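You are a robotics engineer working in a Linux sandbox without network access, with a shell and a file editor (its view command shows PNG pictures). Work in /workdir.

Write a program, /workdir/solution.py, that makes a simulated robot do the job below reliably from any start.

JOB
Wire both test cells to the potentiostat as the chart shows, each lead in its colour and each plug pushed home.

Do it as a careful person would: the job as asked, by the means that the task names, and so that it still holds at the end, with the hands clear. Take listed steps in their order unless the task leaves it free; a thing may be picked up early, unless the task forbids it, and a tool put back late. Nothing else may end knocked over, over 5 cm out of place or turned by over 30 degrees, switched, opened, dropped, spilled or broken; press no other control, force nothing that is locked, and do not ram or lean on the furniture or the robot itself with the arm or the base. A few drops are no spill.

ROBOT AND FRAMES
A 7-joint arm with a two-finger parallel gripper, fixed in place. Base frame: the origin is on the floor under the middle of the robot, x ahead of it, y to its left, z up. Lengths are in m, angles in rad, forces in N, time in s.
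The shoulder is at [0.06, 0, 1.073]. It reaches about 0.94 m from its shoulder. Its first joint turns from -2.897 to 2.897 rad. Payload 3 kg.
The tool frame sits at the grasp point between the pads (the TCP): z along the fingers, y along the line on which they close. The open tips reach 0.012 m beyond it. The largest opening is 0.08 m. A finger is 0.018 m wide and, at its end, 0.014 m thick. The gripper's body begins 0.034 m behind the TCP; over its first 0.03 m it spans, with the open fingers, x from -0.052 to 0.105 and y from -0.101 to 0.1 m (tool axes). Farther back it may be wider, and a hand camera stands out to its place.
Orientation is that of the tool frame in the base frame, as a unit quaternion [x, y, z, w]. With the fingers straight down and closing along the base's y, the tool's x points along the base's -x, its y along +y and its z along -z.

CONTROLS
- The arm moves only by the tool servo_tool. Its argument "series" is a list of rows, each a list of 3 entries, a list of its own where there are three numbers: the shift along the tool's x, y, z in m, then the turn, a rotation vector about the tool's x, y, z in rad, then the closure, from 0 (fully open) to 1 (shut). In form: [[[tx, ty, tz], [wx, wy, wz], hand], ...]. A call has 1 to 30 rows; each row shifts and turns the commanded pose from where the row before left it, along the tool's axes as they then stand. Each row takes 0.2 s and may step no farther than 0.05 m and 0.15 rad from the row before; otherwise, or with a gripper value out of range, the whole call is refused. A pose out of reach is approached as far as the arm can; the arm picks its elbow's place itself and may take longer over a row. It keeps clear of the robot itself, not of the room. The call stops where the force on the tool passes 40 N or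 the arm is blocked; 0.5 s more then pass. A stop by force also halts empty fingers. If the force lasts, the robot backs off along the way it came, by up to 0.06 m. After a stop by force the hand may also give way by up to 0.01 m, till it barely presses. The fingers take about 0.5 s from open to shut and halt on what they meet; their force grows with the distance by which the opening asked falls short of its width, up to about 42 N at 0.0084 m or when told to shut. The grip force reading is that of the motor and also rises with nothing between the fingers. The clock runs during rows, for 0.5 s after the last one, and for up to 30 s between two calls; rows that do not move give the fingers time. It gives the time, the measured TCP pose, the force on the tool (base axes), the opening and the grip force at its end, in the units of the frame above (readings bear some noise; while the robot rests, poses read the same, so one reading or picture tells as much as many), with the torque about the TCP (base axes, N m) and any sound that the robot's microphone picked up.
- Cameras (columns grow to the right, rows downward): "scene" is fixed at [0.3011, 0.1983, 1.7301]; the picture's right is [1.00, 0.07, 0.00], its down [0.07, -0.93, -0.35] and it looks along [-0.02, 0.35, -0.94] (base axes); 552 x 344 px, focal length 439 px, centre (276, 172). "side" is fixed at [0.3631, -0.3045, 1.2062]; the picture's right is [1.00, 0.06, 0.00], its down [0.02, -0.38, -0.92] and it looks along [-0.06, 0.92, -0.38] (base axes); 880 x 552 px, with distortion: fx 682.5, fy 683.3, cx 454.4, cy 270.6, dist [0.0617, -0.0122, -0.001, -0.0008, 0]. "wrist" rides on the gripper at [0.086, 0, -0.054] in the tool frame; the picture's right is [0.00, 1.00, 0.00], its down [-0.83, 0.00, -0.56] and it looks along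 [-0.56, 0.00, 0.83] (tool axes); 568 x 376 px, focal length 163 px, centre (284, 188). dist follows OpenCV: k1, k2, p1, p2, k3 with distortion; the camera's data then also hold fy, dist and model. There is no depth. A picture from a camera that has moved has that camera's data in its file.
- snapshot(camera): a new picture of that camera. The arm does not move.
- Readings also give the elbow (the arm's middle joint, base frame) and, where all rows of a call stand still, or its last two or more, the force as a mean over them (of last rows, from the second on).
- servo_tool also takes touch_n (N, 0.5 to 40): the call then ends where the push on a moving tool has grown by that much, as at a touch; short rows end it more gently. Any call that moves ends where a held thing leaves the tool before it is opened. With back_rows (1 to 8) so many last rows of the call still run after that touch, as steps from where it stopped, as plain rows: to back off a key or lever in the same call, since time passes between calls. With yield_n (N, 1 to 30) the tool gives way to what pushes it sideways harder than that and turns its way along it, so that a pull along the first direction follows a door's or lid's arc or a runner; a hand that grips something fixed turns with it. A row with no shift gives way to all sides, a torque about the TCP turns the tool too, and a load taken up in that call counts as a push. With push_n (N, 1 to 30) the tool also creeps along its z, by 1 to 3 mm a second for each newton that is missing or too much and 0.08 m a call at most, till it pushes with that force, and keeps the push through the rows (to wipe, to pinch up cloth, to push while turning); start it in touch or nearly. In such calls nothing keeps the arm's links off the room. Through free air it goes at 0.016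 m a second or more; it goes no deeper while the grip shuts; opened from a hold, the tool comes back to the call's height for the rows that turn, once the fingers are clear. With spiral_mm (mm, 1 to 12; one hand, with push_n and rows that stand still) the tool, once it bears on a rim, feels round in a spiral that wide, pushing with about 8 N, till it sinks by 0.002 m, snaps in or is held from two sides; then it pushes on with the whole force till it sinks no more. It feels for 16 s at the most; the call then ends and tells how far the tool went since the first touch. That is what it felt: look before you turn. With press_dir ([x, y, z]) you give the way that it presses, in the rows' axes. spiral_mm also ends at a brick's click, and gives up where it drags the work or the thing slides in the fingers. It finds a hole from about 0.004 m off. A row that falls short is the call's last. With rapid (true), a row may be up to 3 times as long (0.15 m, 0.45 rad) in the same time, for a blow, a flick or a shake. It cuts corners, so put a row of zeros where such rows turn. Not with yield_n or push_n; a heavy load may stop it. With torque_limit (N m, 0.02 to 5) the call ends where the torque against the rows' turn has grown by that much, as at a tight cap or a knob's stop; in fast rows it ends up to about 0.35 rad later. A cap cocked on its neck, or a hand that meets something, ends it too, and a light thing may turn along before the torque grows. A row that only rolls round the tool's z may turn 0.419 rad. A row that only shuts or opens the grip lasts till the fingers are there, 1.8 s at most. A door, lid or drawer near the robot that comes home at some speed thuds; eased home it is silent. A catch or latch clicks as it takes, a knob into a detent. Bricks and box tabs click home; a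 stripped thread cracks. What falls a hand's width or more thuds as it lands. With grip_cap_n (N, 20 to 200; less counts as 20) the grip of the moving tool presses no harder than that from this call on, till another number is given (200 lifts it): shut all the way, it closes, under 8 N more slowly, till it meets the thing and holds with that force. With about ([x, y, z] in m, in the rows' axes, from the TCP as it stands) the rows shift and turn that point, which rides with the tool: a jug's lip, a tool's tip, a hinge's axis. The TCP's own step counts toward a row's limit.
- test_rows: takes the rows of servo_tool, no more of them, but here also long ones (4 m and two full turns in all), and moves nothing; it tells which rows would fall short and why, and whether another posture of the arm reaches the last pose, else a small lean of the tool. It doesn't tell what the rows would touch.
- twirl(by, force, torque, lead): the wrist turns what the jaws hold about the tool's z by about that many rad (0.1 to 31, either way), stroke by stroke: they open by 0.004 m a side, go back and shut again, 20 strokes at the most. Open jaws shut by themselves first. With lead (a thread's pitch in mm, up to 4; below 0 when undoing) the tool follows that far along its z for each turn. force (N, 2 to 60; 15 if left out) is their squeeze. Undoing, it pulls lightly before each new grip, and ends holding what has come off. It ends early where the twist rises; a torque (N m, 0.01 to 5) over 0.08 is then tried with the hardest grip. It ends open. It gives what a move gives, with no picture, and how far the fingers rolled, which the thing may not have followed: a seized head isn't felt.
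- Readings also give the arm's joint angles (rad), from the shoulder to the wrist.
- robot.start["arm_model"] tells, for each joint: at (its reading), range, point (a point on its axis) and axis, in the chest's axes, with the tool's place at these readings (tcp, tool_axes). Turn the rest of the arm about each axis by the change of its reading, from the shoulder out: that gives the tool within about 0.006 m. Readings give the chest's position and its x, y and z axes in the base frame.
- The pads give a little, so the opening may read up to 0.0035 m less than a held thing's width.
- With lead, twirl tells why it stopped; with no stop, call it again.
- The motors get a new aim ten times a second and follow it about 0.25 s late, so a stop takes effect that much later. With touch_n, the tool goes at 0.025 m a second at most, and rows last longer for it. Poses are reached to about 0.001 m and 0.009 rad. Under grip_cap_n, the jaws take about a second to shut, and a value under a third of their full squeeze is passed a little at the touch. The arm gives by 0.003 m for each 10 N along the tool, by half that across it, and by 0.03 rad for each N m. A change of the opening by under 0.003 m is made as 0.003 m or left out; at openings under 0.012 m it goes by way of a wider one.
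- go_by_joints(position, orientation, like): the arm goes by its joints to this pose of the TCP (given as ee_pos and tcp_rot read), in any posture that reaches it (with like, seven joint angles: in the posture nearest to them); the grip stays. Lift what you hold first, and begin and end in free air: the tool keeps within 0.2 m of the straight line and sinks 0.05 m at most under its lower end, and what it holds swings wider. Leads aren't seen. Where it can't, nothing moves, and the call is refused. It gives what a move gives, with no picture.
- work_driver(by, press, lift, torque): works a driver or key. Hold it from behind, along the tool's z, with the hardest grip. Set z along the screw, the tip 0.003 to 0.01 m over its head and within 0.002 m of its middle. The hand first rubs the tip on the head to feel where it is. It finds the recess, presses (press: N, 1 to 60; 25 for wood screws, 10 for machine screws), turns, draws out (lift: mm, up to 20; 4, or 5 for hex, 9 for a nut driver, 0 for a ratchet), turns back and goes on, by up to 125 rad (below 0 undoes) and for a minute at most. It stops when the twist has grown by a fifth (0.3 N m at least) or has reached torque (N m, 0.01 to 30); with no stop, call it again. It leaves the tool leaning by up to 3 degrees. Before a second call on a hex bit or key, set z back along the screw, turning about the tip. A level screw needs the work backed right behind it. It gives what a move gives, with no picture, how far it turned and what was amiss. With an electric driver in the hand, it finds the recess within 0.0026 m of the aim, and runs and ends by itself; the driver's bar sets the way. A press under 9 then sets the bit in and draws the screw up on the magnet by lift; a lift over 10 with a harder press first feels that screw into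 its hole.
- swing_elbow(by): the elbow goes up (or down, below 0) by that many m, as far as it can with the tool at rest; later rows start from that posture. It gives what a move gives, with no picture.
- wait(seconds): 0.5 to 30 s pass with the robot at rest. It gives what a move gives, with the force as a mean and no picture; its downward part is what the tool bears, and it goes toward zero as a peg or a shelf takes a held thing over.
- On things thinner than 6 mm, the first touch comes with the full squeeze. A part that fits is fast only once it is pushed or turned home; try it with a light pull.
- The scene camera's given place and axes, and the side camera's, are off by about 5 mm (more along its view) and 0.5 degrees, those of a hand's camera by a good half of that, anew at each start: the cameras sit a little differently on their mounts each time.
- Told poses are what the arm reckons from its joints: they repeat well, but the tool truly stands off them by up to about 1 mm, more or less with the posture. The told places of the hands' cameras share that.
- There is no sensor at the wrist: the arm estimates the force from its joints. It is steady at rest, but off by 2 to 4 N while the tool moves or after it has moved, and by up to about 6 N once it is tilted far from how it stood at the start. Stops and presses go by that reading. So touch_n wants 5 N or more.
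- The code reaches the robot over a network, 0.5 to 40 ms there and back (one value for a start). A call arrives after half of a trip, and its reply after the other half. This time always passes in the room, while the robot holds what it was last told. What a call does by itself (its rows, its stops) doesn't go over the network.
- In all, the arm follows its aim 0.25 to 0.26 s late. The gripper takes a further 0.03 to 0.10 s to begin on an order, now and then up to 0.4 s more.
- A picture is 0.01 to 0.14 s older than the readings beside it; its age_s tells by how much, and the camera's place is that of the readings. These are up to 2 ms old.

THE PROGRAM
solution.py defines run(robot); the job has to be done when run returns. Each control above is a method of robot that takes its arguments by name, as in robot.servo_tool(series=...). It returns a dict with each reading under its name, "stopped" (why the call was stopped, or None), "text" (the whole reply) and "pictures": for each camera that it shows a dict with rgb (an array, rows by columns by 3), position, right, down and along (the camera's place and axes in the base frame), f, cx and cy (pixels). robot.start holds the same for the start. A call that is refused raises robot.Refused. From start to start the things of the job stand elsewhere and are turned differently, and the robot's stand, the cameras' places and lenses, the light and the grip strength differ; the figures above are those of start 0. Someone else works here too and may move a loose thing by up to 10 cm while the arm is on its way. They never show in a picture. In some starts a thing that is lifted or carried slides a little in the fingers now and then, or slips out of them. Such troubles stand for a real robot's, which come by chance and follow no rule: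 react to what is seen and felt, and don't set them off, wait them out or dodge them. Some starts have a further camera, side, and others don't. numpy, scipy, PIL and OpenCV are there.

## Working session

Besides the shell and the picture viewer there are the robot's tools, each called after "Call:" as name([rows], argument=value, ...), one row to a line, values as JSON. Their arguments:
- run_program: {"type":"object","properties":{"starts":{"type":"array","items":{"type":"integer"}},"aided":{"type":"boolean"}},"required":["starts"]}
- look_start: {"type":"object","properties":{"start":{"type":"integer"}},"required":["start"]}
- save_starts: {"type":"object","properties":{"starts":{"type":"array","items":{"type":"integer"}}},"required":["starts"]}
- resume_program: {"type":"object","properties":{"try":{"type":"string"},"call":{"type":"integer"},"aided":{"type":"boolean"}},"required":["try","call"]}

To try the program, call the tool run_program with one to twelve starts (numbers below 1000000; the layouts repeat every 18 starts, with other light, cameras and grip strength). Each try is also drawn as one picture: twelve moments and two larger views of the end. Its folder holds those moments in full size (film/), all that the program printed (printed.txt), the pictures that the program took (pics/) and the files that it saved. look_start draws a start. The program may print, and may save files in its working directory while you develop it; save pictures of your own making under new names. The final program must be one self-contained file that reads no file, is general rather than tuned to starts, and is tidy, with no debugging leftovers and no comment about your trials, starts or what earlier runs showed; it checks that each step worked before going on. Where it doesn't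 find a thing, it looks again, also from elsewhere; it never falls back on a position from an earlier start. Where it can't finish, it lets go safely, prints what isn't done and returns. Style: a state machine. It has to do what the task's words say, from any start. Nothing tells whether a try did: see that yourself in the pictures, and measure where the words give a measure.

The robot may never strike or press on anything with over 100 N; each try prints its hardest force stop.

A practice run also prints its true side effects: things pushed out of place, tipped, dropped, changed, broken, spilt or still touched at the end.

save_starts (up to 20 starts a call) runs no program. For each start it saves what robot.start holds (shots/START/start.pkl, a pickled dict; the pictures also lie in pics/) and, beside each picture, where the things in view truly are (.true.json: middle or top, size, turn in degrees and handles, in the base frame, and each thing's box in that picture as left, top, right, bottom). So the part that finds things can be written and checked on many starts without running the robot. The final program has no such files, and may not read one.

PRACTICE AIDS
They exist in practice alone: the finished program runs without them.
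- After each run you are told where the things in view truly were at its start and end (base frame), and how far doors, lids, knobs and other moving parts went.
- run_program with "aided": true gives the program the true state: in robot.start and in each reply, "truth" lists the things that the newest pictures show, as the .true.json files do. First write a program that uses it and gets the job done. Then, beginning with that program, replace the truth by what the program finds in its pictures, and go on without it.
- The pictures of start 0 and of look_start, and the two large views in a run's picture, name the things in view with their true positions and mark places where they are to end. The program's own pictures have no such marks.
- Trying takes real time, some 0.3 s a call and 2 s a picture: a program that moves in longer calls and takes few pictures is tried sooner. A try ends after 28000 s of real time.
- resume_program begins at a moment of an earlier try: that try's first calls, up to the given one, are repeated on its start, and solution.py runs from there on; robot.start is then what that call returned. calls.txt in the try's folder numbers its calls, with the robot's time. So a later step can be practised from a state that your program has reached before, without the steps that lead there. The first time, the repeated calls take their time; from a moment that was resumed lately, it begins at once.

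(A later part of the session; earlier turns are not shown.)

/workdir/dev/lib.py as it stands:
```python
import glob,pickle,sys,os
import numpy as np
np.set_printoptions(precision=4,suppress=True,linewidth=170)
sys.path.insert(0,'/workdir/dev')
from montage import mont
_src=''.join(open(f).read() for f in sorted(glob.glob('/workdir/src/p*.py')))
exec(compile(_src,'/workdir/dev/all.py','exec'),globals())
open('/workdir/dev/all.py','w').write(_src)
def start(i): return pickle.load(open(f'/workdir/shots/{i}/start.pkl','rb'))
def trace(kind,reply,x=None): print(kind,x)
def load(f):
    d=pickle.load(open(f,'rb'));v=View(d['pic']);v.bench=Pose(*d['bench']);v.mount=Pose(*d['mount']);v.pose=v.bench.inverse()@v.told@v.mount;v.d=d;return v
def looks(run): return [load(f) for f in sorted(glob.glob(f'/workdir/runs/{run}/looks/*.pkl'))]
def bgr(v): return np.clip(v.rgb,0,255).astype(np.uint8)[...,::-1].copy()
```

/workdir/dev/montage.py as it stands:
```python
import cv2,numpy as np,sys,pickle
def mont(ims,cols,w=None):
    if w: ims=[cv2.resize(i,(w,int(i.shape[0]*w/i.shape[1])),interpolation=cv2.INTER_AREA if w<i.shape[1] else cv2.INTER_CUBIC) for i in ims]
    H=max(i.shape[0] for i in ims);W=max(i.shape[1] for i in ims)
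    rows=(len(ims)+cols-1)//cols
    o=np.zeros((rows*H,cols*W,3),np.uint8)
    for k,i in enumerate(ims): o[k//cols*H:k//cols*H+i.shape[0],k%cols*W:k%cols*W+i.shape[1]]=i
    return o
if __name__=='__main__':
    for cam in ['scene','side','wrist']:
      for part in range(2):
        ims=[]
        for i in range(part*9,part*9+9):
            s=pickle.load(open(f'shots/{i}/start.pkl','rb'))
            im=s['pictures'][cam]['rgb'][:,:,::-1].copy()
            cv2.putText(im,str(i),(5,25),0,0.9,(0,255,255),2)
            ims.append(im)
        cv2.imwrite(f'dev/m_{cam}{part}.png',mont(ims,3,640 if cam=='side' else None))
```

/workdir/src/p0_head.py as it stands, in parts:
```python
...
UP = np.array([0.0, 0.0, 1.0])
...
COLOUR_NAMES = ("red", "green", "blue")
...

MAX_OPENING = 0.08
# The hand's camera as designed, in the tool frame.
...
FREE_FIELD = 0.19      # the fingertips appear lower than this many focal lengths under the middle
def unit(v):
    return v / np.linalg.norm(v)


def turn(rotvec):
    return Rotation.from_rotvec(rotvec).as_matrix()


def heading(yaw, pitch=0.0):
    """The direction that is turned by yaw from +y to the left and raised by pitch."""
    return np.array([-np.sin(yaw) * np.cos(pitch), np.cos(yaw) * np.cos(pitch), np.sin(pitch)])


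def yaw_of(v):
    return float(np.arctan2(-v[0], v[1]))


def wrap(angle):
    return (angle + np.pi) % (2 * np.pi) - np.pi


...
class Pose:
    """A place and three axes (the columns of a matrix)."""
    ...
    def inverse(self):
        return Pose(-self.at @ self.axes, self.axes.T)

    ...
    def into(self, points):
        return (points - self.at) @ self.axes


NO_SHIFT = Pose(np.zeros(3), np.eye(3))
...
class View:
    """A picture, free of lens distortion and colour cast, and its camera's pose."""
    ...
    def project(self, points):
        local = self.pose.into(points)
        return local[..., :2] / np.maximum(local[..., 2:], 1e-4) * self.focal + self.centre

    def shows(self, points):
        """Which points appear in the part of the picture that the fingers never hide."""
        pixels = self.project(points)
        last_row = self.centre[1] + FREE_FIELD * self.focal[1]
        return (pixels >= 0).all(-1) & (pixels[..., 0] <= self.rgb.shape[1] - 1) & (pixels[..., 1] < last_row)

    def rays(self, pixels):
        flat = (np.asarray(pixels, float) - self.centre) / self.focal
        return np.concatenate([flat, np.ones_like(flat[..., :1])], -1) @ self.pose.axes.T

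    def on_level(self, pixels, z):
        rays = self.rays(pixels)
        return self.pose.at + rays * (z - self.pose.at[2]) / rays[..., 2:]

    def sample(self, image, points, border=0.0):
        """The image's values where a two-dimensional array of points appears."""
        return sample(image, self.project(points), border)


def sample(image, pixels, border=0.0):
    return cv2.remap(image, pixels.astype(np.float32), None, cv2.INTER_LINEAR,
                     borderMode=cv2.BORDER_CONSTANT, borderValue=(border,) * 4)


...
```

View /workdir/dev/a.png

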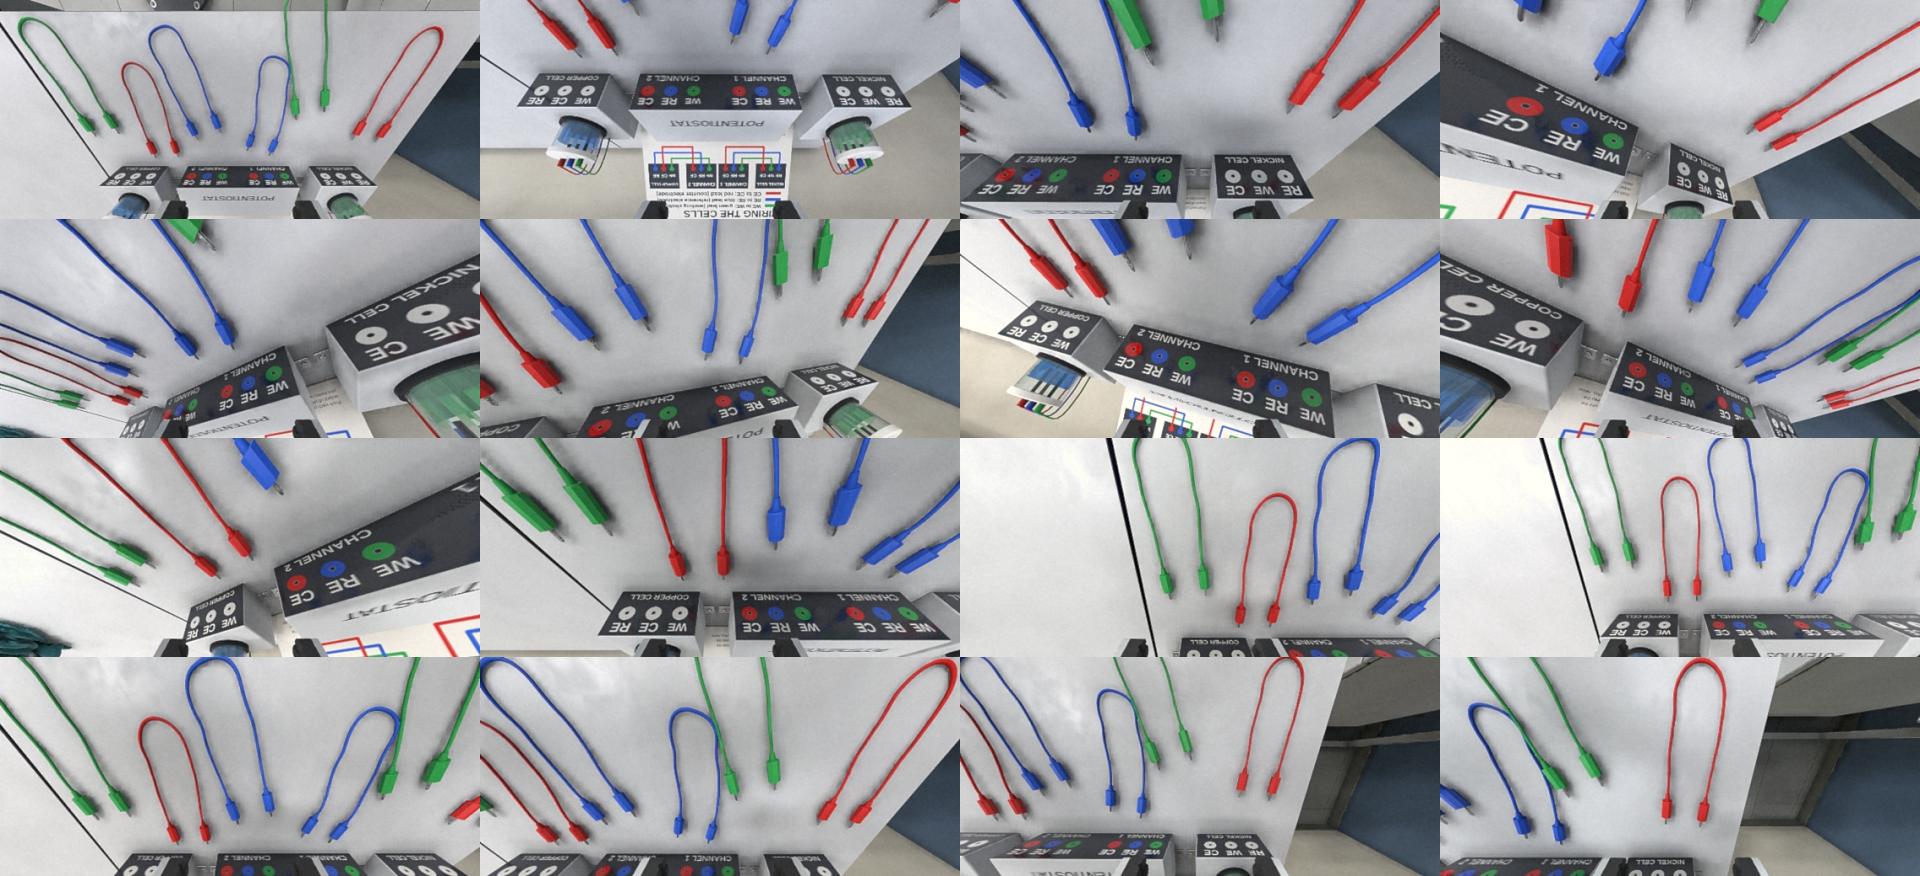

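```bash
cd /workdir; cat > src/p2_plugs.py <<'E'

# --------------------------------------------------------------------------------- plugs

def plug_pose(params):
    """A plug's frame from the middle of its body (x, y, z), yaw, pitch and roll. The pin points along +y."""
    x, y, z, yaw, pitch, roll = params
    return Pose(np.array([x, y, z]), turn(yaw * UP) @ turn([pitch, 0, 0]) @ turn([0, roll, 0]))


def plug_corners():
    angles = (np.arange(8) + 0.5) * np.pi / 4
    ring = PLUG_WIDTH / 2 / np.cos(np.pi / 8) * np.c_[np.cos(angles), np.zeros(8), np.sin(angles)]
    return np.concatenate([ring + [0, end * BODY_LENGTH / 2, 0] for end in (-1, 1)])


def outline_edges(view, pose, colour, reach):
    """Seeks the edge of the colour across the outline of a plug's body.

    Gives the outline's points (plug frame) at which there is one, the outward normals,
    the edge's pixels, and how many points were tried.
    """
    corners = plug_corners()
    pixels = view.project(pose.out(corners))
    hull = cv2.convexHull(pixels.astype(np.float32), returnPoints=False).ravel()
    points, normals = [], []
    for a, b in zip(hull, np.roll(hull, -1)):
        side = pixels[b] - pixels[a]
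        count = int(np.clip(np.linalg.norm(side), 1, 25))
        points += [corners[a] + (corners[b] - corners[a]) * (k + 0.5) / count for k in range(count)]
        normals += [unit(np.array([side[1], -side[0]]))] * count
    points, normals = np.array(points), np.array(normals)
    starts = view.project(pose.out(points))
    fine = 0.25
    offsets = np.arange(-reach - 3, reach + 3 + fine, fine)
    across = starts[:, None] + offsets[None, :, None] * normals[:, None]
    chroma = sample(np.maximum(view.chroma[..., colour], 0), across)
    tint = sample(view.tint, across)
    span = round(2 / fine)
    drop = chroma[:, :-2 * span] - chroma[:, 2 * span:]
    fall = (chroma[:, span - 3:-span - 3] - chroma[:, span + 3:len(offsets) - span + 3]) * (tint[:, 2 * span:, colour] < 0.2)
    index, peak = np.arange(len(points)), fall.argmax(1)
    window = chroma[index[:, None], peak[:, None] + np.arange(2 * span + 1)]
    height = np.maximum(drop[index, peak], 1)
    inside = np.clip((window - window[:, -1:]) / height[:, None], 0, 1).sum(1) - 0.5
    found = offsets[peak] + inside * fine
    sound = (height > 8) & (tint[index, peak, colour] > 0.25) & (tint[index, peak + 2 * span].max(1) < 0.2)
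    sound &= np.abs(found) < reach
    return points[sound], normals[sound], (starts + found[:, None] * normals)[sound], len(points)


def fit_plug(views, colour, params, looseness, reaches=(4, 2, 1.5)):
    """Fits a plug's pose to its outline in the views.

    looseness says how far each parameter may be off. Gives the parameters and the share
    of the outline that agrees with them.
    """
    guess, params, share = np.array(params, float), np.array(params, float), 0.0
    for reach in reaches:
        edges = [(view, *outline_edges(view, plug_pose(params), colour, reach)) for view in views]

        def errors(p):
            pose = plug_pose(p)
            return np.concatenate([((view.project(pose.out(points)) - pixels) * normals).sum(1)
                                   for view, points, normals, pixels, _ in edges])

        fit = least_squares(lambda p: np.concatenate([errors(p), (p - guess) / looseness]), params,
                            loss="soft_l1", f_scale=0.4, x_scale=looseness, max_nfev=12)
        params = fit.x
        share = np.sum(np.abs(errors(params)) < 0.7) / sum(edge[4] for edge in edges)
    return params, share

E
sed -i 's/^MAX_OPENING = 0.08/# The plugs (m).\nPLUG_WIDTH = 0.016\nBODY_LENGTH = 0.028\n\n&/' src/p0_head.py
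cat >> dev/lib.py <<'E'
def caled(st):
    V=looks(f'004_start{st}');a,ax,f=pickle.load(open(f'/workdir/dev/cal{st}.pkl','rb'))
    B=V[0].bench@Pose(f[1,:3]-[0,0,.045],turn(np.arctan2(f[2,1]-f[0,1],f[2,0]-f[0,0])*UP))
    for v in V: v.bench=B;v.mount=Pose(a,ax);v.pose=B.inverse()@v.told@v.mount
    return V,B
def truths(v,t=None):
    B=v.bench
    return [(COLOUR_NAMES.index(x['name'].split()[0]),B.into(np.array(x['centre'])),wrap(np.radians(x['yaw'])-yaw_of(B.axes[:,1])),x['tilt']) for x in (t or v.d['truth']) if 'plug' in x['name']]
def overlay(v,params,z=8,r=25,extra=None):
    P=plug_pose(params);c=v.project(P.at).round().astype(int)
    im=cv2.copyMakeBorder(bgr(v),r,r,r,r,cv2.BORDER_CONSTANT)[max(c[1],0):max(c[1],0)+2*r,max(c[0],0):max(c[0],0)+2*r]
    im=cv2.resize(im,None,fx=z,fy=z,interpolation=cv2.INTER_CUBIC)
    f=lambda px:((px-c+r+.5)*z-.5)
    h=cv2.convexHull(f(v.project(P.out(plug_corners()))).astype(np.int32));cv2.polylines(im,[h],True,(0,255,255),1)
    for y in (extra or []): cv2.circle(im,tuple(f(v.project(P.out(np.array([0,y,0])))).astype(int)),2,(255,0,255),-1)
    return im
E
cat > dev/t4.py <<'E'
import lib
from lib import *
ims=[]
for L,W in [(.026,.016),(.028,.016),(.030,.016),(.028,.0155),(.028,.0165)]:
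  lib.BODY_LENGTH=L;lib.PLUG_WIDTH=W;out=[]
  for st in [0,2,4,7]:
    V,B=caled(st)
    for c,p,y,t in truths(V[0]):
        p0=[*(p-0.002*heading(y)),y,0,0]
        vs=[v for v in V if v.shows(plug_pose(p0).out(plug_corners())).all() and np.linalg.norm(v.pose.at-p)<.2]
        if len(vs)<2: continue
        q,sh=fit_plug(vs,c,p0,np.array([.01,.01,.01,.3,.2,.01]))
        e=plug_pose(p0).into(q[:3]);out.append([e[0]*1e3,e[1]*1e3-2,q[2]*1e3,np.degrees(q[3]-y),np.degrees(q[4]),sh])
        if L==.028 and W==.016 and len(ims)<12 and np.random.rand()<.5:
            v=min(vs,key=lambda v:np.linalg.norm(v.pose.at-p));ims.append(overlay(v,q,5,35,[-.026,-.014,.014,.030]))
  out=np.array(out);print(L,W,len(out),out.mean(0),out.std(0))
cv2.imwrite('a.png',mont(ims,4))
E
cd dev; python3 t4.py
```

```text
0.026 0.016 17 [-0.2692 -0.8305  7.7398 -0.0717 -0.2399  0.7098] [1.0377 0.976  0.8632 0.4475 1.2136 0.0568]
0.028 0.016 17 [-0.1305 -2.2692  8.2175  0.2331 -0.8034  0.7442] [1.1297 1.0834 0.7395 1.0638 2.4267 0.0556]
0.03 0.016 17 [-0.3324 -2.1452  7.4783  0.0066 -1.8512  0.7927] [1.0501 1.0853 0.9664 0.7945 2.079  0.07  ]
0.028 0.0155 17 [-0.0375 -2.3229  8.6539  0.2152 -0.1493  0.75  ] [1.1325 1.1923 1.04   0.9777 2.2132 0.0456]
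0.028 0.0165 17 [-0.242  -2.1368  7.7871  0.4791 -1.5437  0.6735] [1.1618 1.1052 0.8632 1.3922 2.7129 0.0802]
```

View /workdir/dev/a.png

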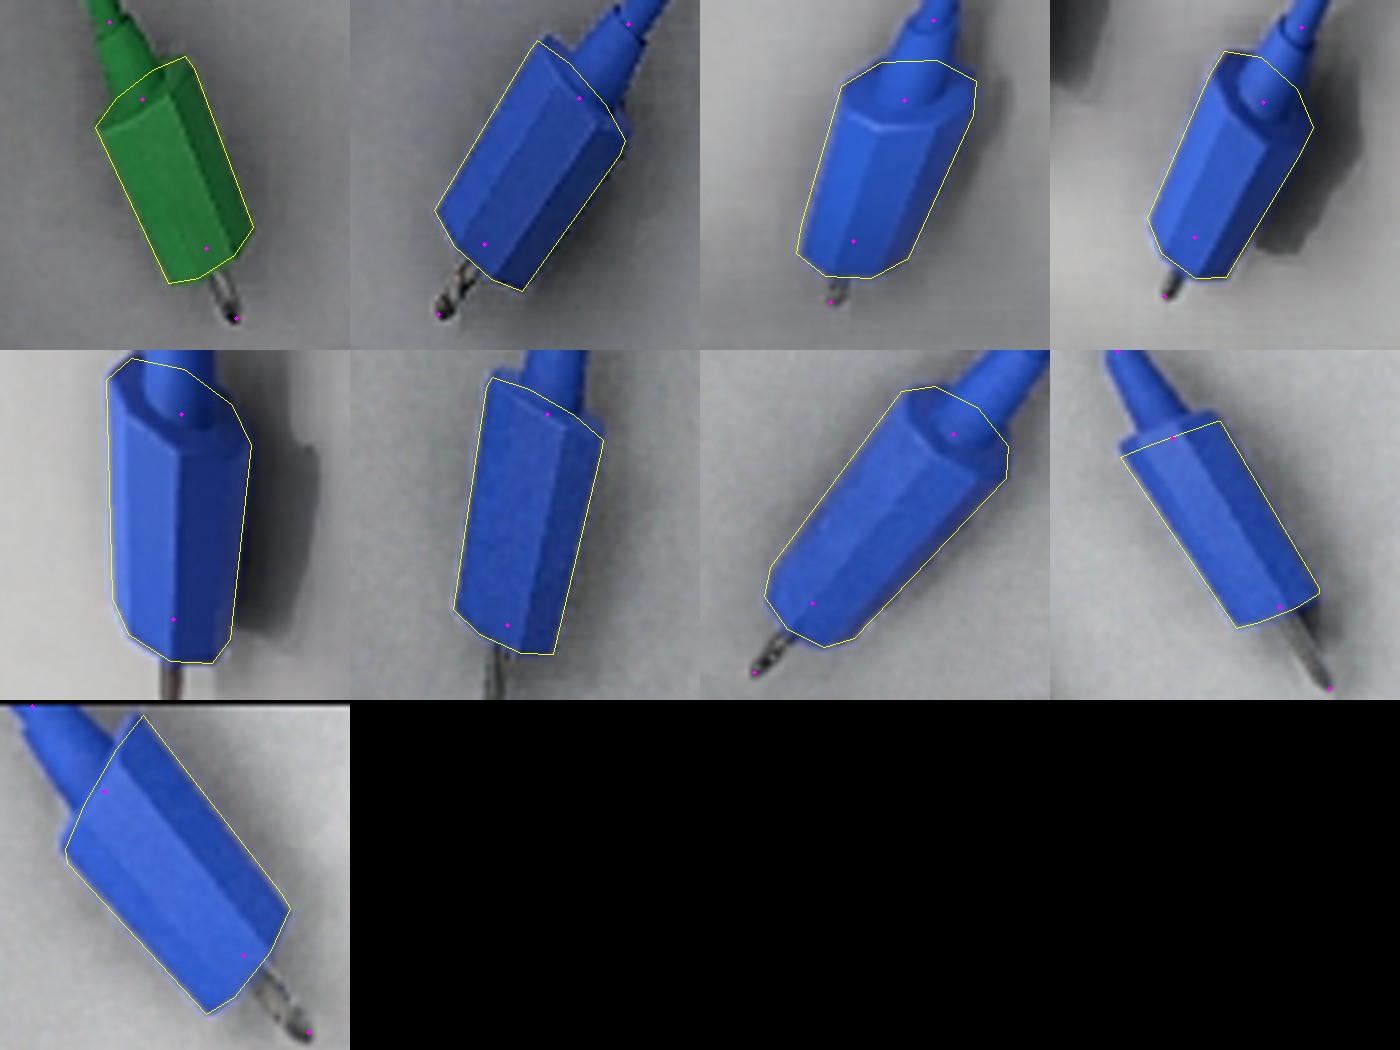

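```bash
cd /workdir; sed -i 's/^BODY_LENGTH = 0.028/BODY_LENGTH = 0.03\nPIN_LENGTH = 0.016\nSLEEVE_LENGTH = 0.01\nCORD_LENGTH = 0.33/' src/p0_head.py
cat > dev/t5.py <<'E'
from lib import *
import json
from PIL import Image
V,B=caled(0)
def pic(f):
    d=json.load(open(f+'.json'));d['rgb']=np.array(Image.open(f+'.png').convert('RGB'));return d
def box(v,im,pose,lo,hi,f,col=(0,255,255)):
    c=np.array(list(itertools.product(*zip(lo,hi))));px=f(v.project(pose.out(c))).astype(int)
    for i in range(8):
        for j in range(i):
            if bin(i^j).count('1')==1: cv2.line(im,tuple(px[i]),tuple(px[j]),col,1)
ims=[]
# beaker + boxes in wrist views
for k,(x0,y0,x1,y1) in [(1,(20,60,260,220)),(7,(0,60,300,260)),(4,(328,120,568,280))]:
    v=V[k];z=640/(x1-x0);im=cv2.resize(bgr(v)[y0:y1,x0:x1],None,fx=z,fy=z,interpolation=cv2.INTER_CUBIC);f=lambda p:(p-[x0,y0]+.5)*z-.5
    for cx in(-.265,.265):
        box(v,im,NO_SHIFT,[cx-.065,0,0],[cx+.065,.12,.08],f)
        a=np.linspace(0,6.29,40)
        for r,h in[(.035,.08),(.03,.15)]:
            cv2.polylines(im,[f(v.project(np.c_[cx+r*np.cos(a),.06+r*np.sin(a),0*a+h])).astype(np.int32)],True,(255,0,255),1)
    box(v,im,NO_SHIFT,[-.145,0,0],[.145,.11,.08],f)
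    ims.append(im)
for st,(x0,y0,x1,y1) in [(0,(50,0,330,220)),(7,(280,0,560,220)),(9,(560,0,880,220))]:
    s=start(st);v=View(s['pictures']['side']);z=640/(x1-x0);im=cv2.resize(bgr(v)[y0:y1,x0:x1],None,fx=z,fy=z,interpolation=cv2.INTER_CUBIC);f=lambda p:(p-[x0,y0]+.5)*z-.5
    T=Pose(np.array(s['ee_pos']),Rotation.from_quat(s['tcp_rot']).as_matrix())
    box(v,im,T,[-.02,-.101,-.06],[.02,.1,-.034],f);box(v,im,T,[-.052,-.015,-.085],[-.02,.015,-.04],f,(255,0,255));box(v,im,T,[.075,-.014,-.085],[.112,.014,-.046],f,(255,0,255))
    box(v,im,T,[-.009,.04,-.01],[.009,.054,.012],f,(0,255,0));box(v,im,T,[-.009,-.054,-.01],[.009,-.04,.012],f,(0,255,0))
    ims.append(im)
cv2.imwrite('a.png',mont(ims,3))
s=start(0);v=View(s['pictures']['side']);w=View(s['pictures']['scene'])
def tri(l):
    A=0;b=0
    for v,p in l:
        r=unit(v.rays(np.array(p,float)));M=np.eye(3)-np.outer(r,r);A=A+M;b=b+M@v.pose.at
    return B.into(np.linalg.solve(A,b))
print('counter corner',tri([(v,(243,195)),(w,(141,66))]))
print('table corner',B.into(v.on_level(np.array([[219,308],[485,545],[880,440],[760,550]],float),.735)))
E
cd dev; python3 t5.py
```

```text
counter corner [-0.4323 -0.236   0.1654]
table corner [[-0.4022 -0.3163  0.0008]
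 [ 0.2431 -0.3453  0.0008]
 [ 0.4243  0.0995  0.0008]
 [ 0.4127 -0.1616  0.0008]]
```

View /workdir/dev/a.png

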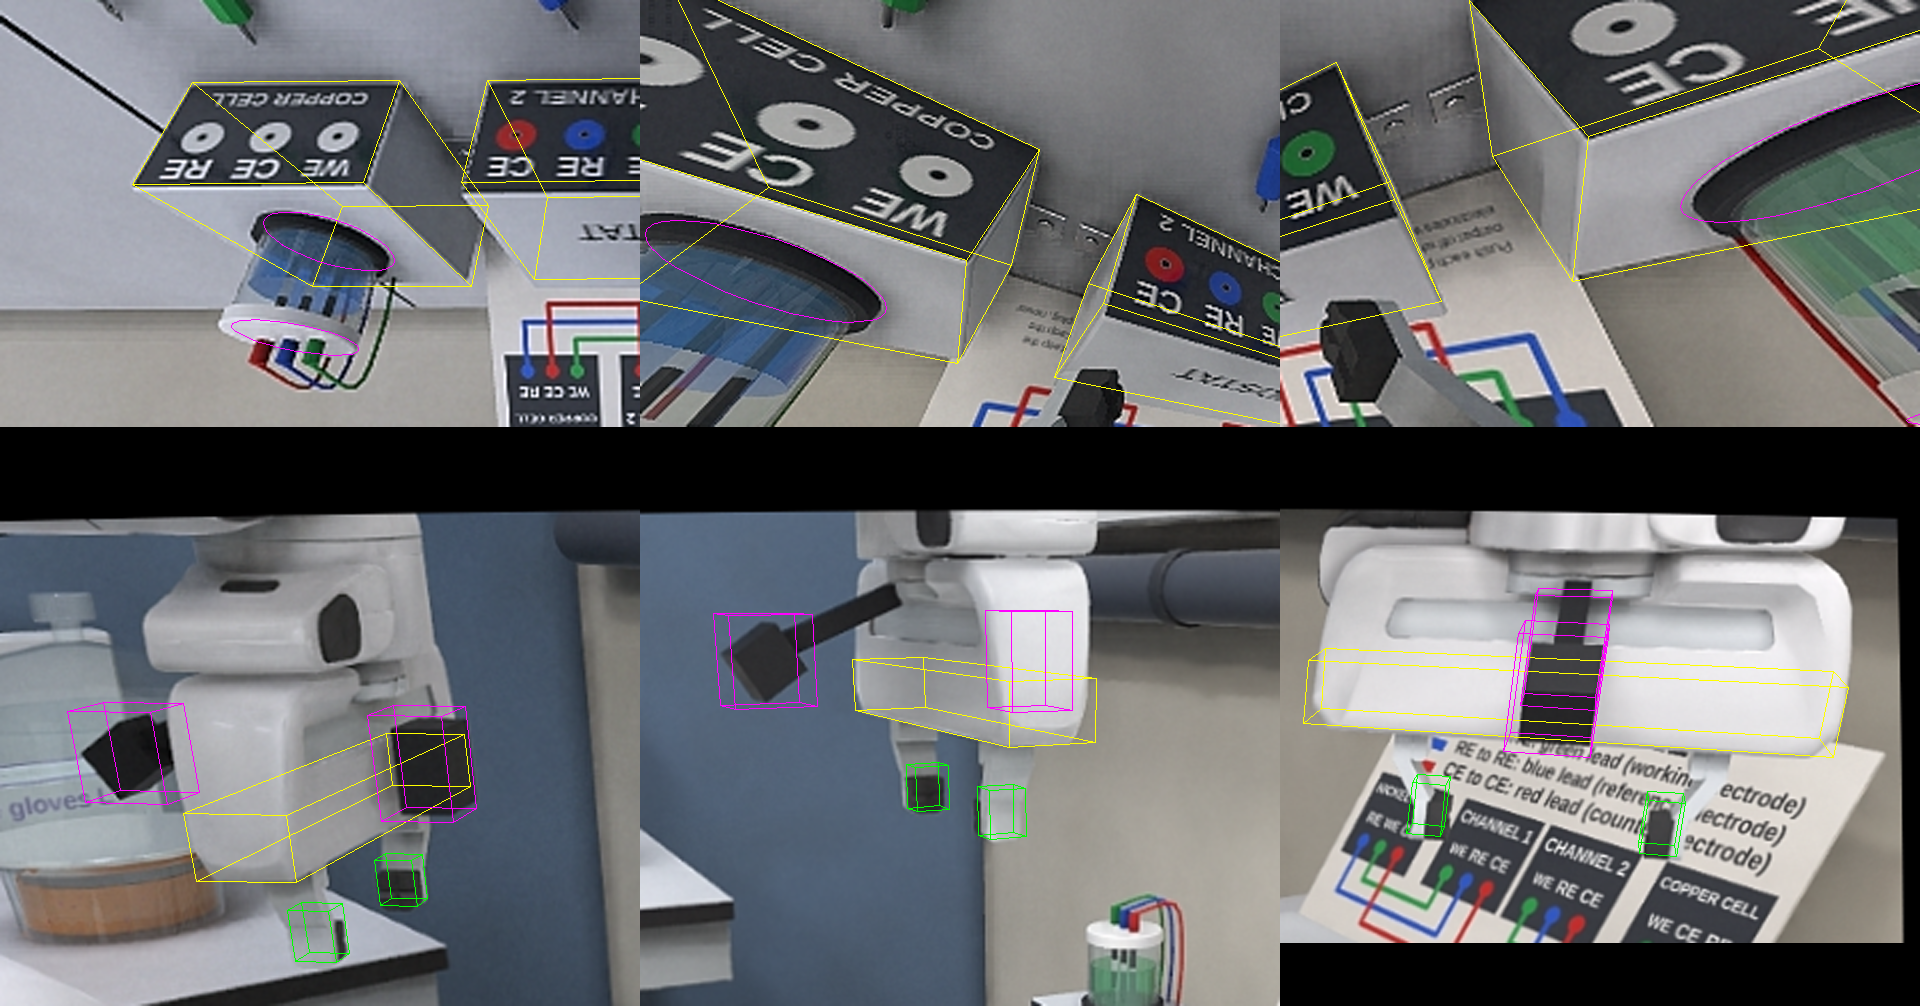

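```bash
cd /workdir; cat > src/p3_survey.py <<'E'

# -------------------------------------------------------------------------------- survey

CELL = 0.002
GRID_X = np.arange(-0.5, 0.5, CELL)
GRID_Y = np.arange(-0.36, 0.14, CELL)
GRID_Z = np.arange(0.002, 0.06, CELL)
GRID_CORNER = np.array([GRID_X[0], GRID_Y[0]])


def lookup(grid, points):
    """The values of a map of the bench under the points."""
    index = np.rint((points[..., :2] - GRID_CORNER) / CELL).astype(int)
    return grid[np.clip(index[..., 1], 0, len(GRID_Y) - 1), np.clip(index[..., 0], 0, len(GRID_X) - 1)]


def map_points():
    return np.stack(np.meshgrid(GRID_X, GRID_Y), -1)


def carve(views, furniture):
    """The space that every view shows as coloured, as a mask [colour, z, y, x]."""
    shape = (len(GRID_Z), len(GRID_Y), len(GRID_X))
    seen, painted = np.zeros(shape, np.uint8), np.zeros(shape, np.uint8)
    votes = np.zeros((*shape, 3), np.uint8)
    for view in views:
        layers = np.zeros((*view.rgb.shape[:2], 4), np.float32)
        layers[..., :3] = np.clip(np.minimum(view.tint / 0.24, view.chroma / 16), 0, 1)
        layers[:int(view.centre[1] + FREE_FIELD * view.focal[1]), :, 3] = 1
        lens = np.array([[view.focal[0], 0, view.centre[0]], [0, view.focal[1], view.centre[1]], [0, 0, 1]])
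        near = np.linalg.norm(map_points() - view.pose.at[:2], axis=-1) < 0.42
        for level, z in enumerate(GRID_Z):
            plane = np.c_[np.eye(3)[:, :2] * CELL, np.array([*GRID_CORNER, z]) - view.pose.at]
            cut = cv2.warpPerspective(layers, lens @ view.pose.axes.T @ plane, shape[:0:-1],
                                      flags=cv2.INTER_LINEAR | cv2.WARP_INVERSE_MAP)
            ahead = map_points() @ view.pose.axes[:2, 2] + (z * UP - view.pose.at) @ view.pose.axes[:, 2] > 0.02
            valid = (cut[..., 3] > 0.99) & near & ahead
            seen[level] += valid
            painted[level] += valid & (cut[..., :3].sum(-1) > 0.4)
            votes[level] += valid[..., None] & (cut[..., :3] > 0.4)
    solid = (painted == seen) & (furniture <= 0)
    return np.array([solid & (votes[..., colour] >= np.maximum(2, 0.55 * seen)) for colour in range(3)])


@dataclass(eq=False)
class Plug:
    colour: int
    params: np.ndarray
    share: float
    socket: object = None
    mate: object = None
    cord: np.ndarray = None

    @property
    def pose(self):
        return plug_pose(self.params)

    @property
    def at(self):
        return self.params[:3]

    @property
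    def yaw(self):
        return wrap(self.params[3])

    def on_axis(self, distance):
        return self.at + np.multiply.outer(distance, self.pose.axes[:, 1])


def sleeve_lead(views, colour, params):
    """How much more of the colour shows behind a body, where its sleeve is, than at its pin."""
    steps = BODY_LENGTH / 2 + np.linspace(0.003, 0.012, 5)
    ends = plug_pose(params).out(np.array([[[x, side * y, 0] for y in steps for x in (-0.0015, 0, 0.0015)]
                                           for side in (-1, 1)]))
    return np.mean([(view.sample(view.tint[..., colour], ends) > 0.25).mean(1) for view in views], 0) @ [1, -1]


def refine_plug(views, colour, params, looseness=(0.01, 0.01, 0.006, 0.4, 0.2, 0.15)):
    """The plug that the views show near params, the right way round, or None."""
    corners = plug_pose(params).out(plug_corners())
    views = sorted((view for view in views if view.shows(corners).all()),
                   key=lambda view: np.linalg.norm(view.pose.at - params[:3]))[:4]
    if not views:
        return None
    params, share = fit_plug(views, colour, params, np.array(looseness))
    if sleeve_lead(views, colour, params) < 0:
        params = params * [1, 1, 1, 1, -1, -1] + [0, 0, 0, np.pi, 0, 0]
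    return Plug(colour, params, share)


def find_plugs(views, solid, colour):
    """The plugs of a colour: the thick parts of its space whose outline is that of a plug."""
    filled = ndimage.uniform_filter(solid.astype(np.float32), (5, 7, 7), mode="constant")
    index = np.argwhere(solid)
    points = np.c_[GRID_X[index[:, 2]], GRID_Y[index[:, 1]], GRID_Z[index[:, 0]]]
    thickness = filled[solid]
    left, plugs = thickness > 0.62, []
    for _ in range(12):
        if not left.any():
            break
        middle = points[np.argmax(thickness * left)]
        for _ in range(3):
            body = points[(np.linalg.norm(points - middle, axis=1) < 0.017) & (thickness > 0.5)]
            middle = body.mean(0)
        left[np.argmax(thickness * left)] = False
        left &= np.linalg.norm(points - middle, axis=1) > 0.012
        yaws = np.arange(0, np.pi, 0.1)
        inside = [np.sum((np.abs((body - middle) @ turn(yaw * UP))[:, :2] < [0.006, 0.017]).all(1)) for yaw in yaws]
        plug = refine_plug(views, colour, np.array([*middle, yaws[np.argmax(inside)], 0, 0]))
        if plug and plug.share > 0.35:
            plugs.append(plug)
            left &= (np.abs(plug.pose.into(points)) > [0.011, 0.022, 0.03]).any(1)
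    plugs.sort(key=lambda plug: -plug.share)
    return [plug for k, plug in enumerate(plugs)
            if all(np.linalg.norm(plug.at - other.at) > 0.014 for other in plugs[:k])][:4]


def follow_cord(toll, plug, others):
    """Follows a plug's cord over a map of tolls. Gives the cheapest (cost, path) to each other plug."""
    step, bends = 0.005, np.array([-0.45, -0.25, -0.1, 0.0, 0.1, 0.25, 0.45])
    root = BODY_LENGTH / 2 + SLEEVE_LENGTH
    at, yaw, cost = plug.on_axis(-root)[None, :2], np.array([plug.yaw + np.pi]), np.zeros(1)
    history, ends = [], {other: (np.inf, 0, 0) for other in others}
    for count in range(1, int(1.25 * CORD_LENGTH / step)):
        parent = np.repeat(np.arange(len(at)), len(bends))
        bend = np.tile(bends, len(at))
        yaw = yaw[parent] + bend
        at = at[parent] + step * np.c_[-np.sin(yaw), np.cos(yaw)]
        cost = cost[parent] + 4 * bend ** 2 + lookup(toll, at)
        order = np.argsort(cost)
        keys = np.rint(at[order] / 0.0015) @ [1e5, 1e2] + np.rint(yaw[order] / 0.13) % 48
        keep = order[np.sort(np.unique(keys, return_index=True)[1])[:1200]]
        at, yaw, cost = at[keep], yaw[keep], cost[keep]
        history.append((at, parent[keep]))
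        for other in others:
            total = (cost + np.sum((at - other.on_axis(-root)[:2]) ** 2, 1) / 0.003 ** 2
                     + 4 * wrap(yaw - other.yaw) ** 2 + ((count * step - CORD_LENGTH) / 0.012) ** 2)
            ends[other] = min(ends[other], (total.min(), count, total.argmin()))
    found = {}
    for other, (total, count, index) in ends.items():
        path = []
        for at, parent in history[:count][::-1]:
            path.append(at[index])
            index = parent[index]
        found[other] = (total, np.array([plug.on_axis(-root)[:2], *path[::-1]]))
    return found


def pair_plugs(plugs, solid):
    """Sets each plug's mate and cord. Gives how clearly the best pairing of any colour beats the next."""
    margin = np.inf
    for colour in range(3):
        group = [plug for plug in plugs if plug.colour == colour]
        own = solid[colour].any(0)
        toll = np.minimum(ndimage.distance_transform_edt(~own) ** 2 / 3, 3)
        toll = np.where(solid.any((0, 1)), np.minimum(toll, 0.5), toll)
        toll += 0.3 * (1 - ndimage.gaussian_filter(own.astype(float), 1))
        links = {}
        for k, plug in enumerate(group[:-1]):
            links.update({(plug, other): link for other, link in follow_cord(toll, plug, group[k + 1:]).items()})
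        pixels = map_points()[own]
        options = []
        for pairs in itertools.combinations(links, len(group) // 2):
            if pairs and len(set(sum(pairs, ()))) == 2 * len(pairs):
                paths = np.concatenate([links[pair][1] for pair in pairs])
                missed = np.sum(cKDTree(paths).query(pixels)[0] > 0.007)
                options.append((sum(links[pair][0] for pair in pairs) + 0.15 * missed, pairs))
        options.sort(key=lambda option: option[0])
        trace("pairs", None, (colour, [(round(c, 1), [round(links[p][0], 1) for p in ps], [len(links[p][1]) for p in ps]) for c, ps in options]))
        if len(options) > 1:
            margin = min(margin, options[1][0] - options[0][0])
        for first, second in options[0][1] if options else ():
            first.mate, second.mate = second, first
            first.cord = links[first, second][1]
            second.cord = first.cord[::-1]
    return margin


def furniture_map(cell_fronts):
    """The heights of the instruments, and of what stands round the bench, with a little room to spare."""
    x, y = np.moveaxis(map_points(), -1, 0)
    heights = np.where((np.abs(x) < 0.147) & (y > -0.003), 0.087, 0.0)
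    for front in cell_fronts:
        across, deep = x - front.at[0], y - front.at[1]
        heights[(np.abs(across) < 0.067) & (deep > -0.003)] = 0.082
        heights[np.hypot(across, deep - 0.058) < 0.037] = 0.092
        heights[np.hypot(across, deep - 0.058) < 0.033] = 0.2
    heights[(x < -0.42) & (y < -0.22)] = 0.5
    return heights

E
cat >> dev/lib.py <<'E'
def drawmap(solid,plugs,z=3):
    im=np.full((len(GRID_Y),len(GRID_X),3),200,np.uint8)
    top=np.where(solid.any(1),(solid*GRID_Z[None,:,None,None]).max(1),-1)
    for c in range(3):
        m=(top[c]>0)&(top[c]>=top.max(0));col=np.zeros(3);col[2-c]=1
        im[m]=np.clip((110+top[c][m][:,None]*2800)*col+np.maximum(top[c][m][:,None]-.02,0)*3000*(1-col),0,255)
    im=cv2.resize(im,None,fx=z,fy=z,interpolation=cv2.INTER_NEAREST)
    f=lambda p:(((np.asarray(p)[...,:2]-GRID_CORNER)/CELL+.5)*z).astype(np.int32)
    for p in plugs:
        cv2.arrowedLine(im,tuple(f(p.on_axis(-.015))),tuple(f(p.on_axis(.031))),(0,0,0),1,tipLength=.2)
        if p.cord is not None: cv2.polylines(im,[f(p.cord)],False,(0,255,255),1)
    return im[:int(.39/CELL)*z][::-1].copy()
E
cat > dev/t6.py <<'E'
from lib import *
import time
ims=[]
for st in [0,2,4,7]:
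    V,B=caled(st);vs=[V[0]]+V[10:16]
    t=time.time()
    fm=furniture_map([Pose(np.array([x,0,.045]),np.eye(3)) for x in(-.265,.265)])
    s=carve(vs,fm);t1=time.time()
    P=[p for c in range(3) for p in find_plugs(vs,s[c],c)];t2=time.time()
    m=pair_plugs(P,s);print(st,len(P),m,t1-t,t2-t1,time.time()-t2)
    T=truths(V[0])
    for p in P:
        c,q,y,_=min(T,key=lambda t:np.linalg.norm(t[1]-p.at));print('  ',p.colour,round(p.share,2),p.params,((p.on_axis(.003)-q)*1e3).round(1),round(np.degrees(wrap(p.yaw-y)),1)) if st==2 else 0
    ims.append(drawmap(s,P,2))
cv2.imwrite('a.png',mont(ims,2))
E
cd dev; python3 t6.py
```

```text
pairs (0, [(np.float64(375.0), [np.float64(3.6), np.float64(231.3)], [67, 66]), (np.float64(47495.8), [np.float64(21394.9), np.float64(25931.2)], [7, 82]), (np.float64(47807.1), [np.float64(26900.8), np.float64(20736.6)], [7, 82])])
pairs (1, [(np.float64(120.4), [np.float64(7.8), np.float64(8.1)], [68, 67]), (np.float64(35434.0), [np.float64(15362.5), np.float64(19901.2)], [45, 29]), (np.float64(37101.4), [np.float64(20464.4), np.float64(16446.9)], [45, 7])])
pairs (2, [(np.float64(213.6), [np.float64(6.9), np.float64(12.6)], [68, 68]), (np.float64(942.8), [np.float64(299.0), np.float64(481.6)], [82, 82]), (np.float64(2349.5), [np.float64(1128.6), np.float64(980.3)], [82, 7])])
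0 12 729.1739338399776 1.2021021842956543 0.9407122135162354 1.216710090637207
pairs (0, [(np.float64(145.0), [np.float64(5.5), np.float64(7.5)], [68, 68]), (np.float64(40899.9), [np.float64(20077.1), np.float64(20683.4)], [82, 56]), (np.float64(45988.8), [np.float64(26055.7), np.float64(19748.2)], [82, 25])])
pairs (1, [(np.float64(209.2), [np.float64(8.0), np.float64(101.6)], [67, 47]), (np.float64(29822.8), [np.float64(16336.9), np.float64(13360.9)], [82, 7]), (np.float64(29907.5), [np.float64(11617.5), np.float64(18165.0)], [82, 7])])
pairs (2, [(np.float64(187.0), [np.float64(7.7), np.float64(8.6)], [68, 68]), (np.float64(187.9), [np.float64(8.0), np.float64(9.1)], [67, 68]), (np.float64(356.2), [np.float64(11.2), np.float64(152.0)], [70, 71])])
2 12 0.9322680706407311 1.1397430896759033 0.9351732730865479 1.2430408000946045
   0 0.78 [ 0.2367 -0.0548  0.0071  0.2224 -0.0094 -0.2657] [ 48.  115.4  -0.4] 30.8
   0 0.76 [-0.2785 -0.0732  0.0091  0.1853 -0.0695 -0.2081] [ 1.6 -0.3  1.4] 1.7
   0 0.7 [-0.3375 -0.0833  0.0096  0.2016 -0.0594 -0.1007] [ 2.  -0.6  1.9] 1.6
   0 0.64 [ 0.1766 -0.0688  0.0085  0.2238 -0.01    0.4338] [89.7 29.2  1. ] 37.9
   1 0.68 [-0.2266 -0.1174  0.0091  5.904  -0.0134 -0.1353] [ 1.5 -0.8  1.6] -0.7
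   1 0.68 [-0.1705 -0.1355  0.0093  5.9107  0.      0.3331] [ 1.  -0.4  1.8] -0.3
   1 0.64 [ 0.2447 -0.1892  0.0087  5.9747  0.0098  0.3131] [ 1.1 -0.6  1.2] 0.4
   1 0.43 [ 0.1876 -0.1702  0.008   5.9633 -0.0048  0.6041] [ 0.5 -0.1  0.5] -0.3
   2 0.87 [-0.113  -0.0847  0.0087  0.3524 -0.0171 -0.1858] [ 1.1 -0.5  1.1] 0.2
   2 0.84 [-0.0625 -0.0647  0.0073  0.3357 -0.0282 -0.1071] [ 1.5  0.5 -0.3] 0.3
   2 0.59 [ 0.051  -0.0775  0.0094  5.7471 -0.0407 -0.9391] [ 1.6 -1.1  1.8] -0.7
   2 0.51 [ 0.0855 -0.0982  0.0085  5.7747 -0.099   0.1422] [ 0.7 -0.5  0.7] -4.1
pairs (0, [(np.float64(140.8), [np.float64(7.1), np.float64(8.1)], [68, 68]), (np.float64(26115.3), [np.float64(12520.2), np.float64(13462.2)], [57, 82]), (np.float64(32676.0), [np.float64(17457.0), np.float64(14992.2)], [57, 7])])
pairs (1, [(np.float64(943.0), [np.float64(32.9), np.float64(782.4)], [67, 7]), (np.float64(26050.2), [np.float64(10713.7), np.float64(15188.9)], [41, 30]), (np.float64(26062.5), [np.float64(15118.5), np.float64(10796.4)], [41, 30])])
pairs (2, [(np.float64(183.8), [np.float64(6.8), np.float64(6.6)], [68, 68]), (np.float64(187.3), [np.float64(7.4), np.float64(9.2)], [68, 70]), (np.float64(855.6), [np.float64(300.8), np.float64(314.6)], [71, 69])])
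4 12 3.506584215192305 1.1224050521850586 0.9223387241363525 1.1963624954223633
pairs (0, [(np.float64(145.4), [np.float64(5.1), np.float64(5.6)], [68, 68]), (np.float64(46966.3), [np.float64(20885.4), np.float64(25879.9)], [7, 82]), (np.float64(47016.0), [np.float64(27061.0), np.float64(19754.0)], [7, 82])])
pairs (1, [(np.float64(1806.5), [np.float64(794.9), np.float64(797.3)], [7, 7]), (np.float64(24763.4), [np.float64(12141.3), np.float64(12451.0)], [65, 72]), (np.float64(30079.8), [np.float64(8229.5), np.float64(21721.2)], [69, 69])])
pairs (2, [(np.float64(204.8), [np.float64(6.9), np.float64(7.2)], [68, 68]), (np.float64(1480.3), [np.float64(877.5), np.float64(413.7)], [58, 82]), (np.float64(3698.8), [np.float64(1995.8), np.float64(1546.4)], [82, 82])])
7 12 1275.5548385659854 1.1278345584869385 0.9141206741333008 1.1530179977416992
```

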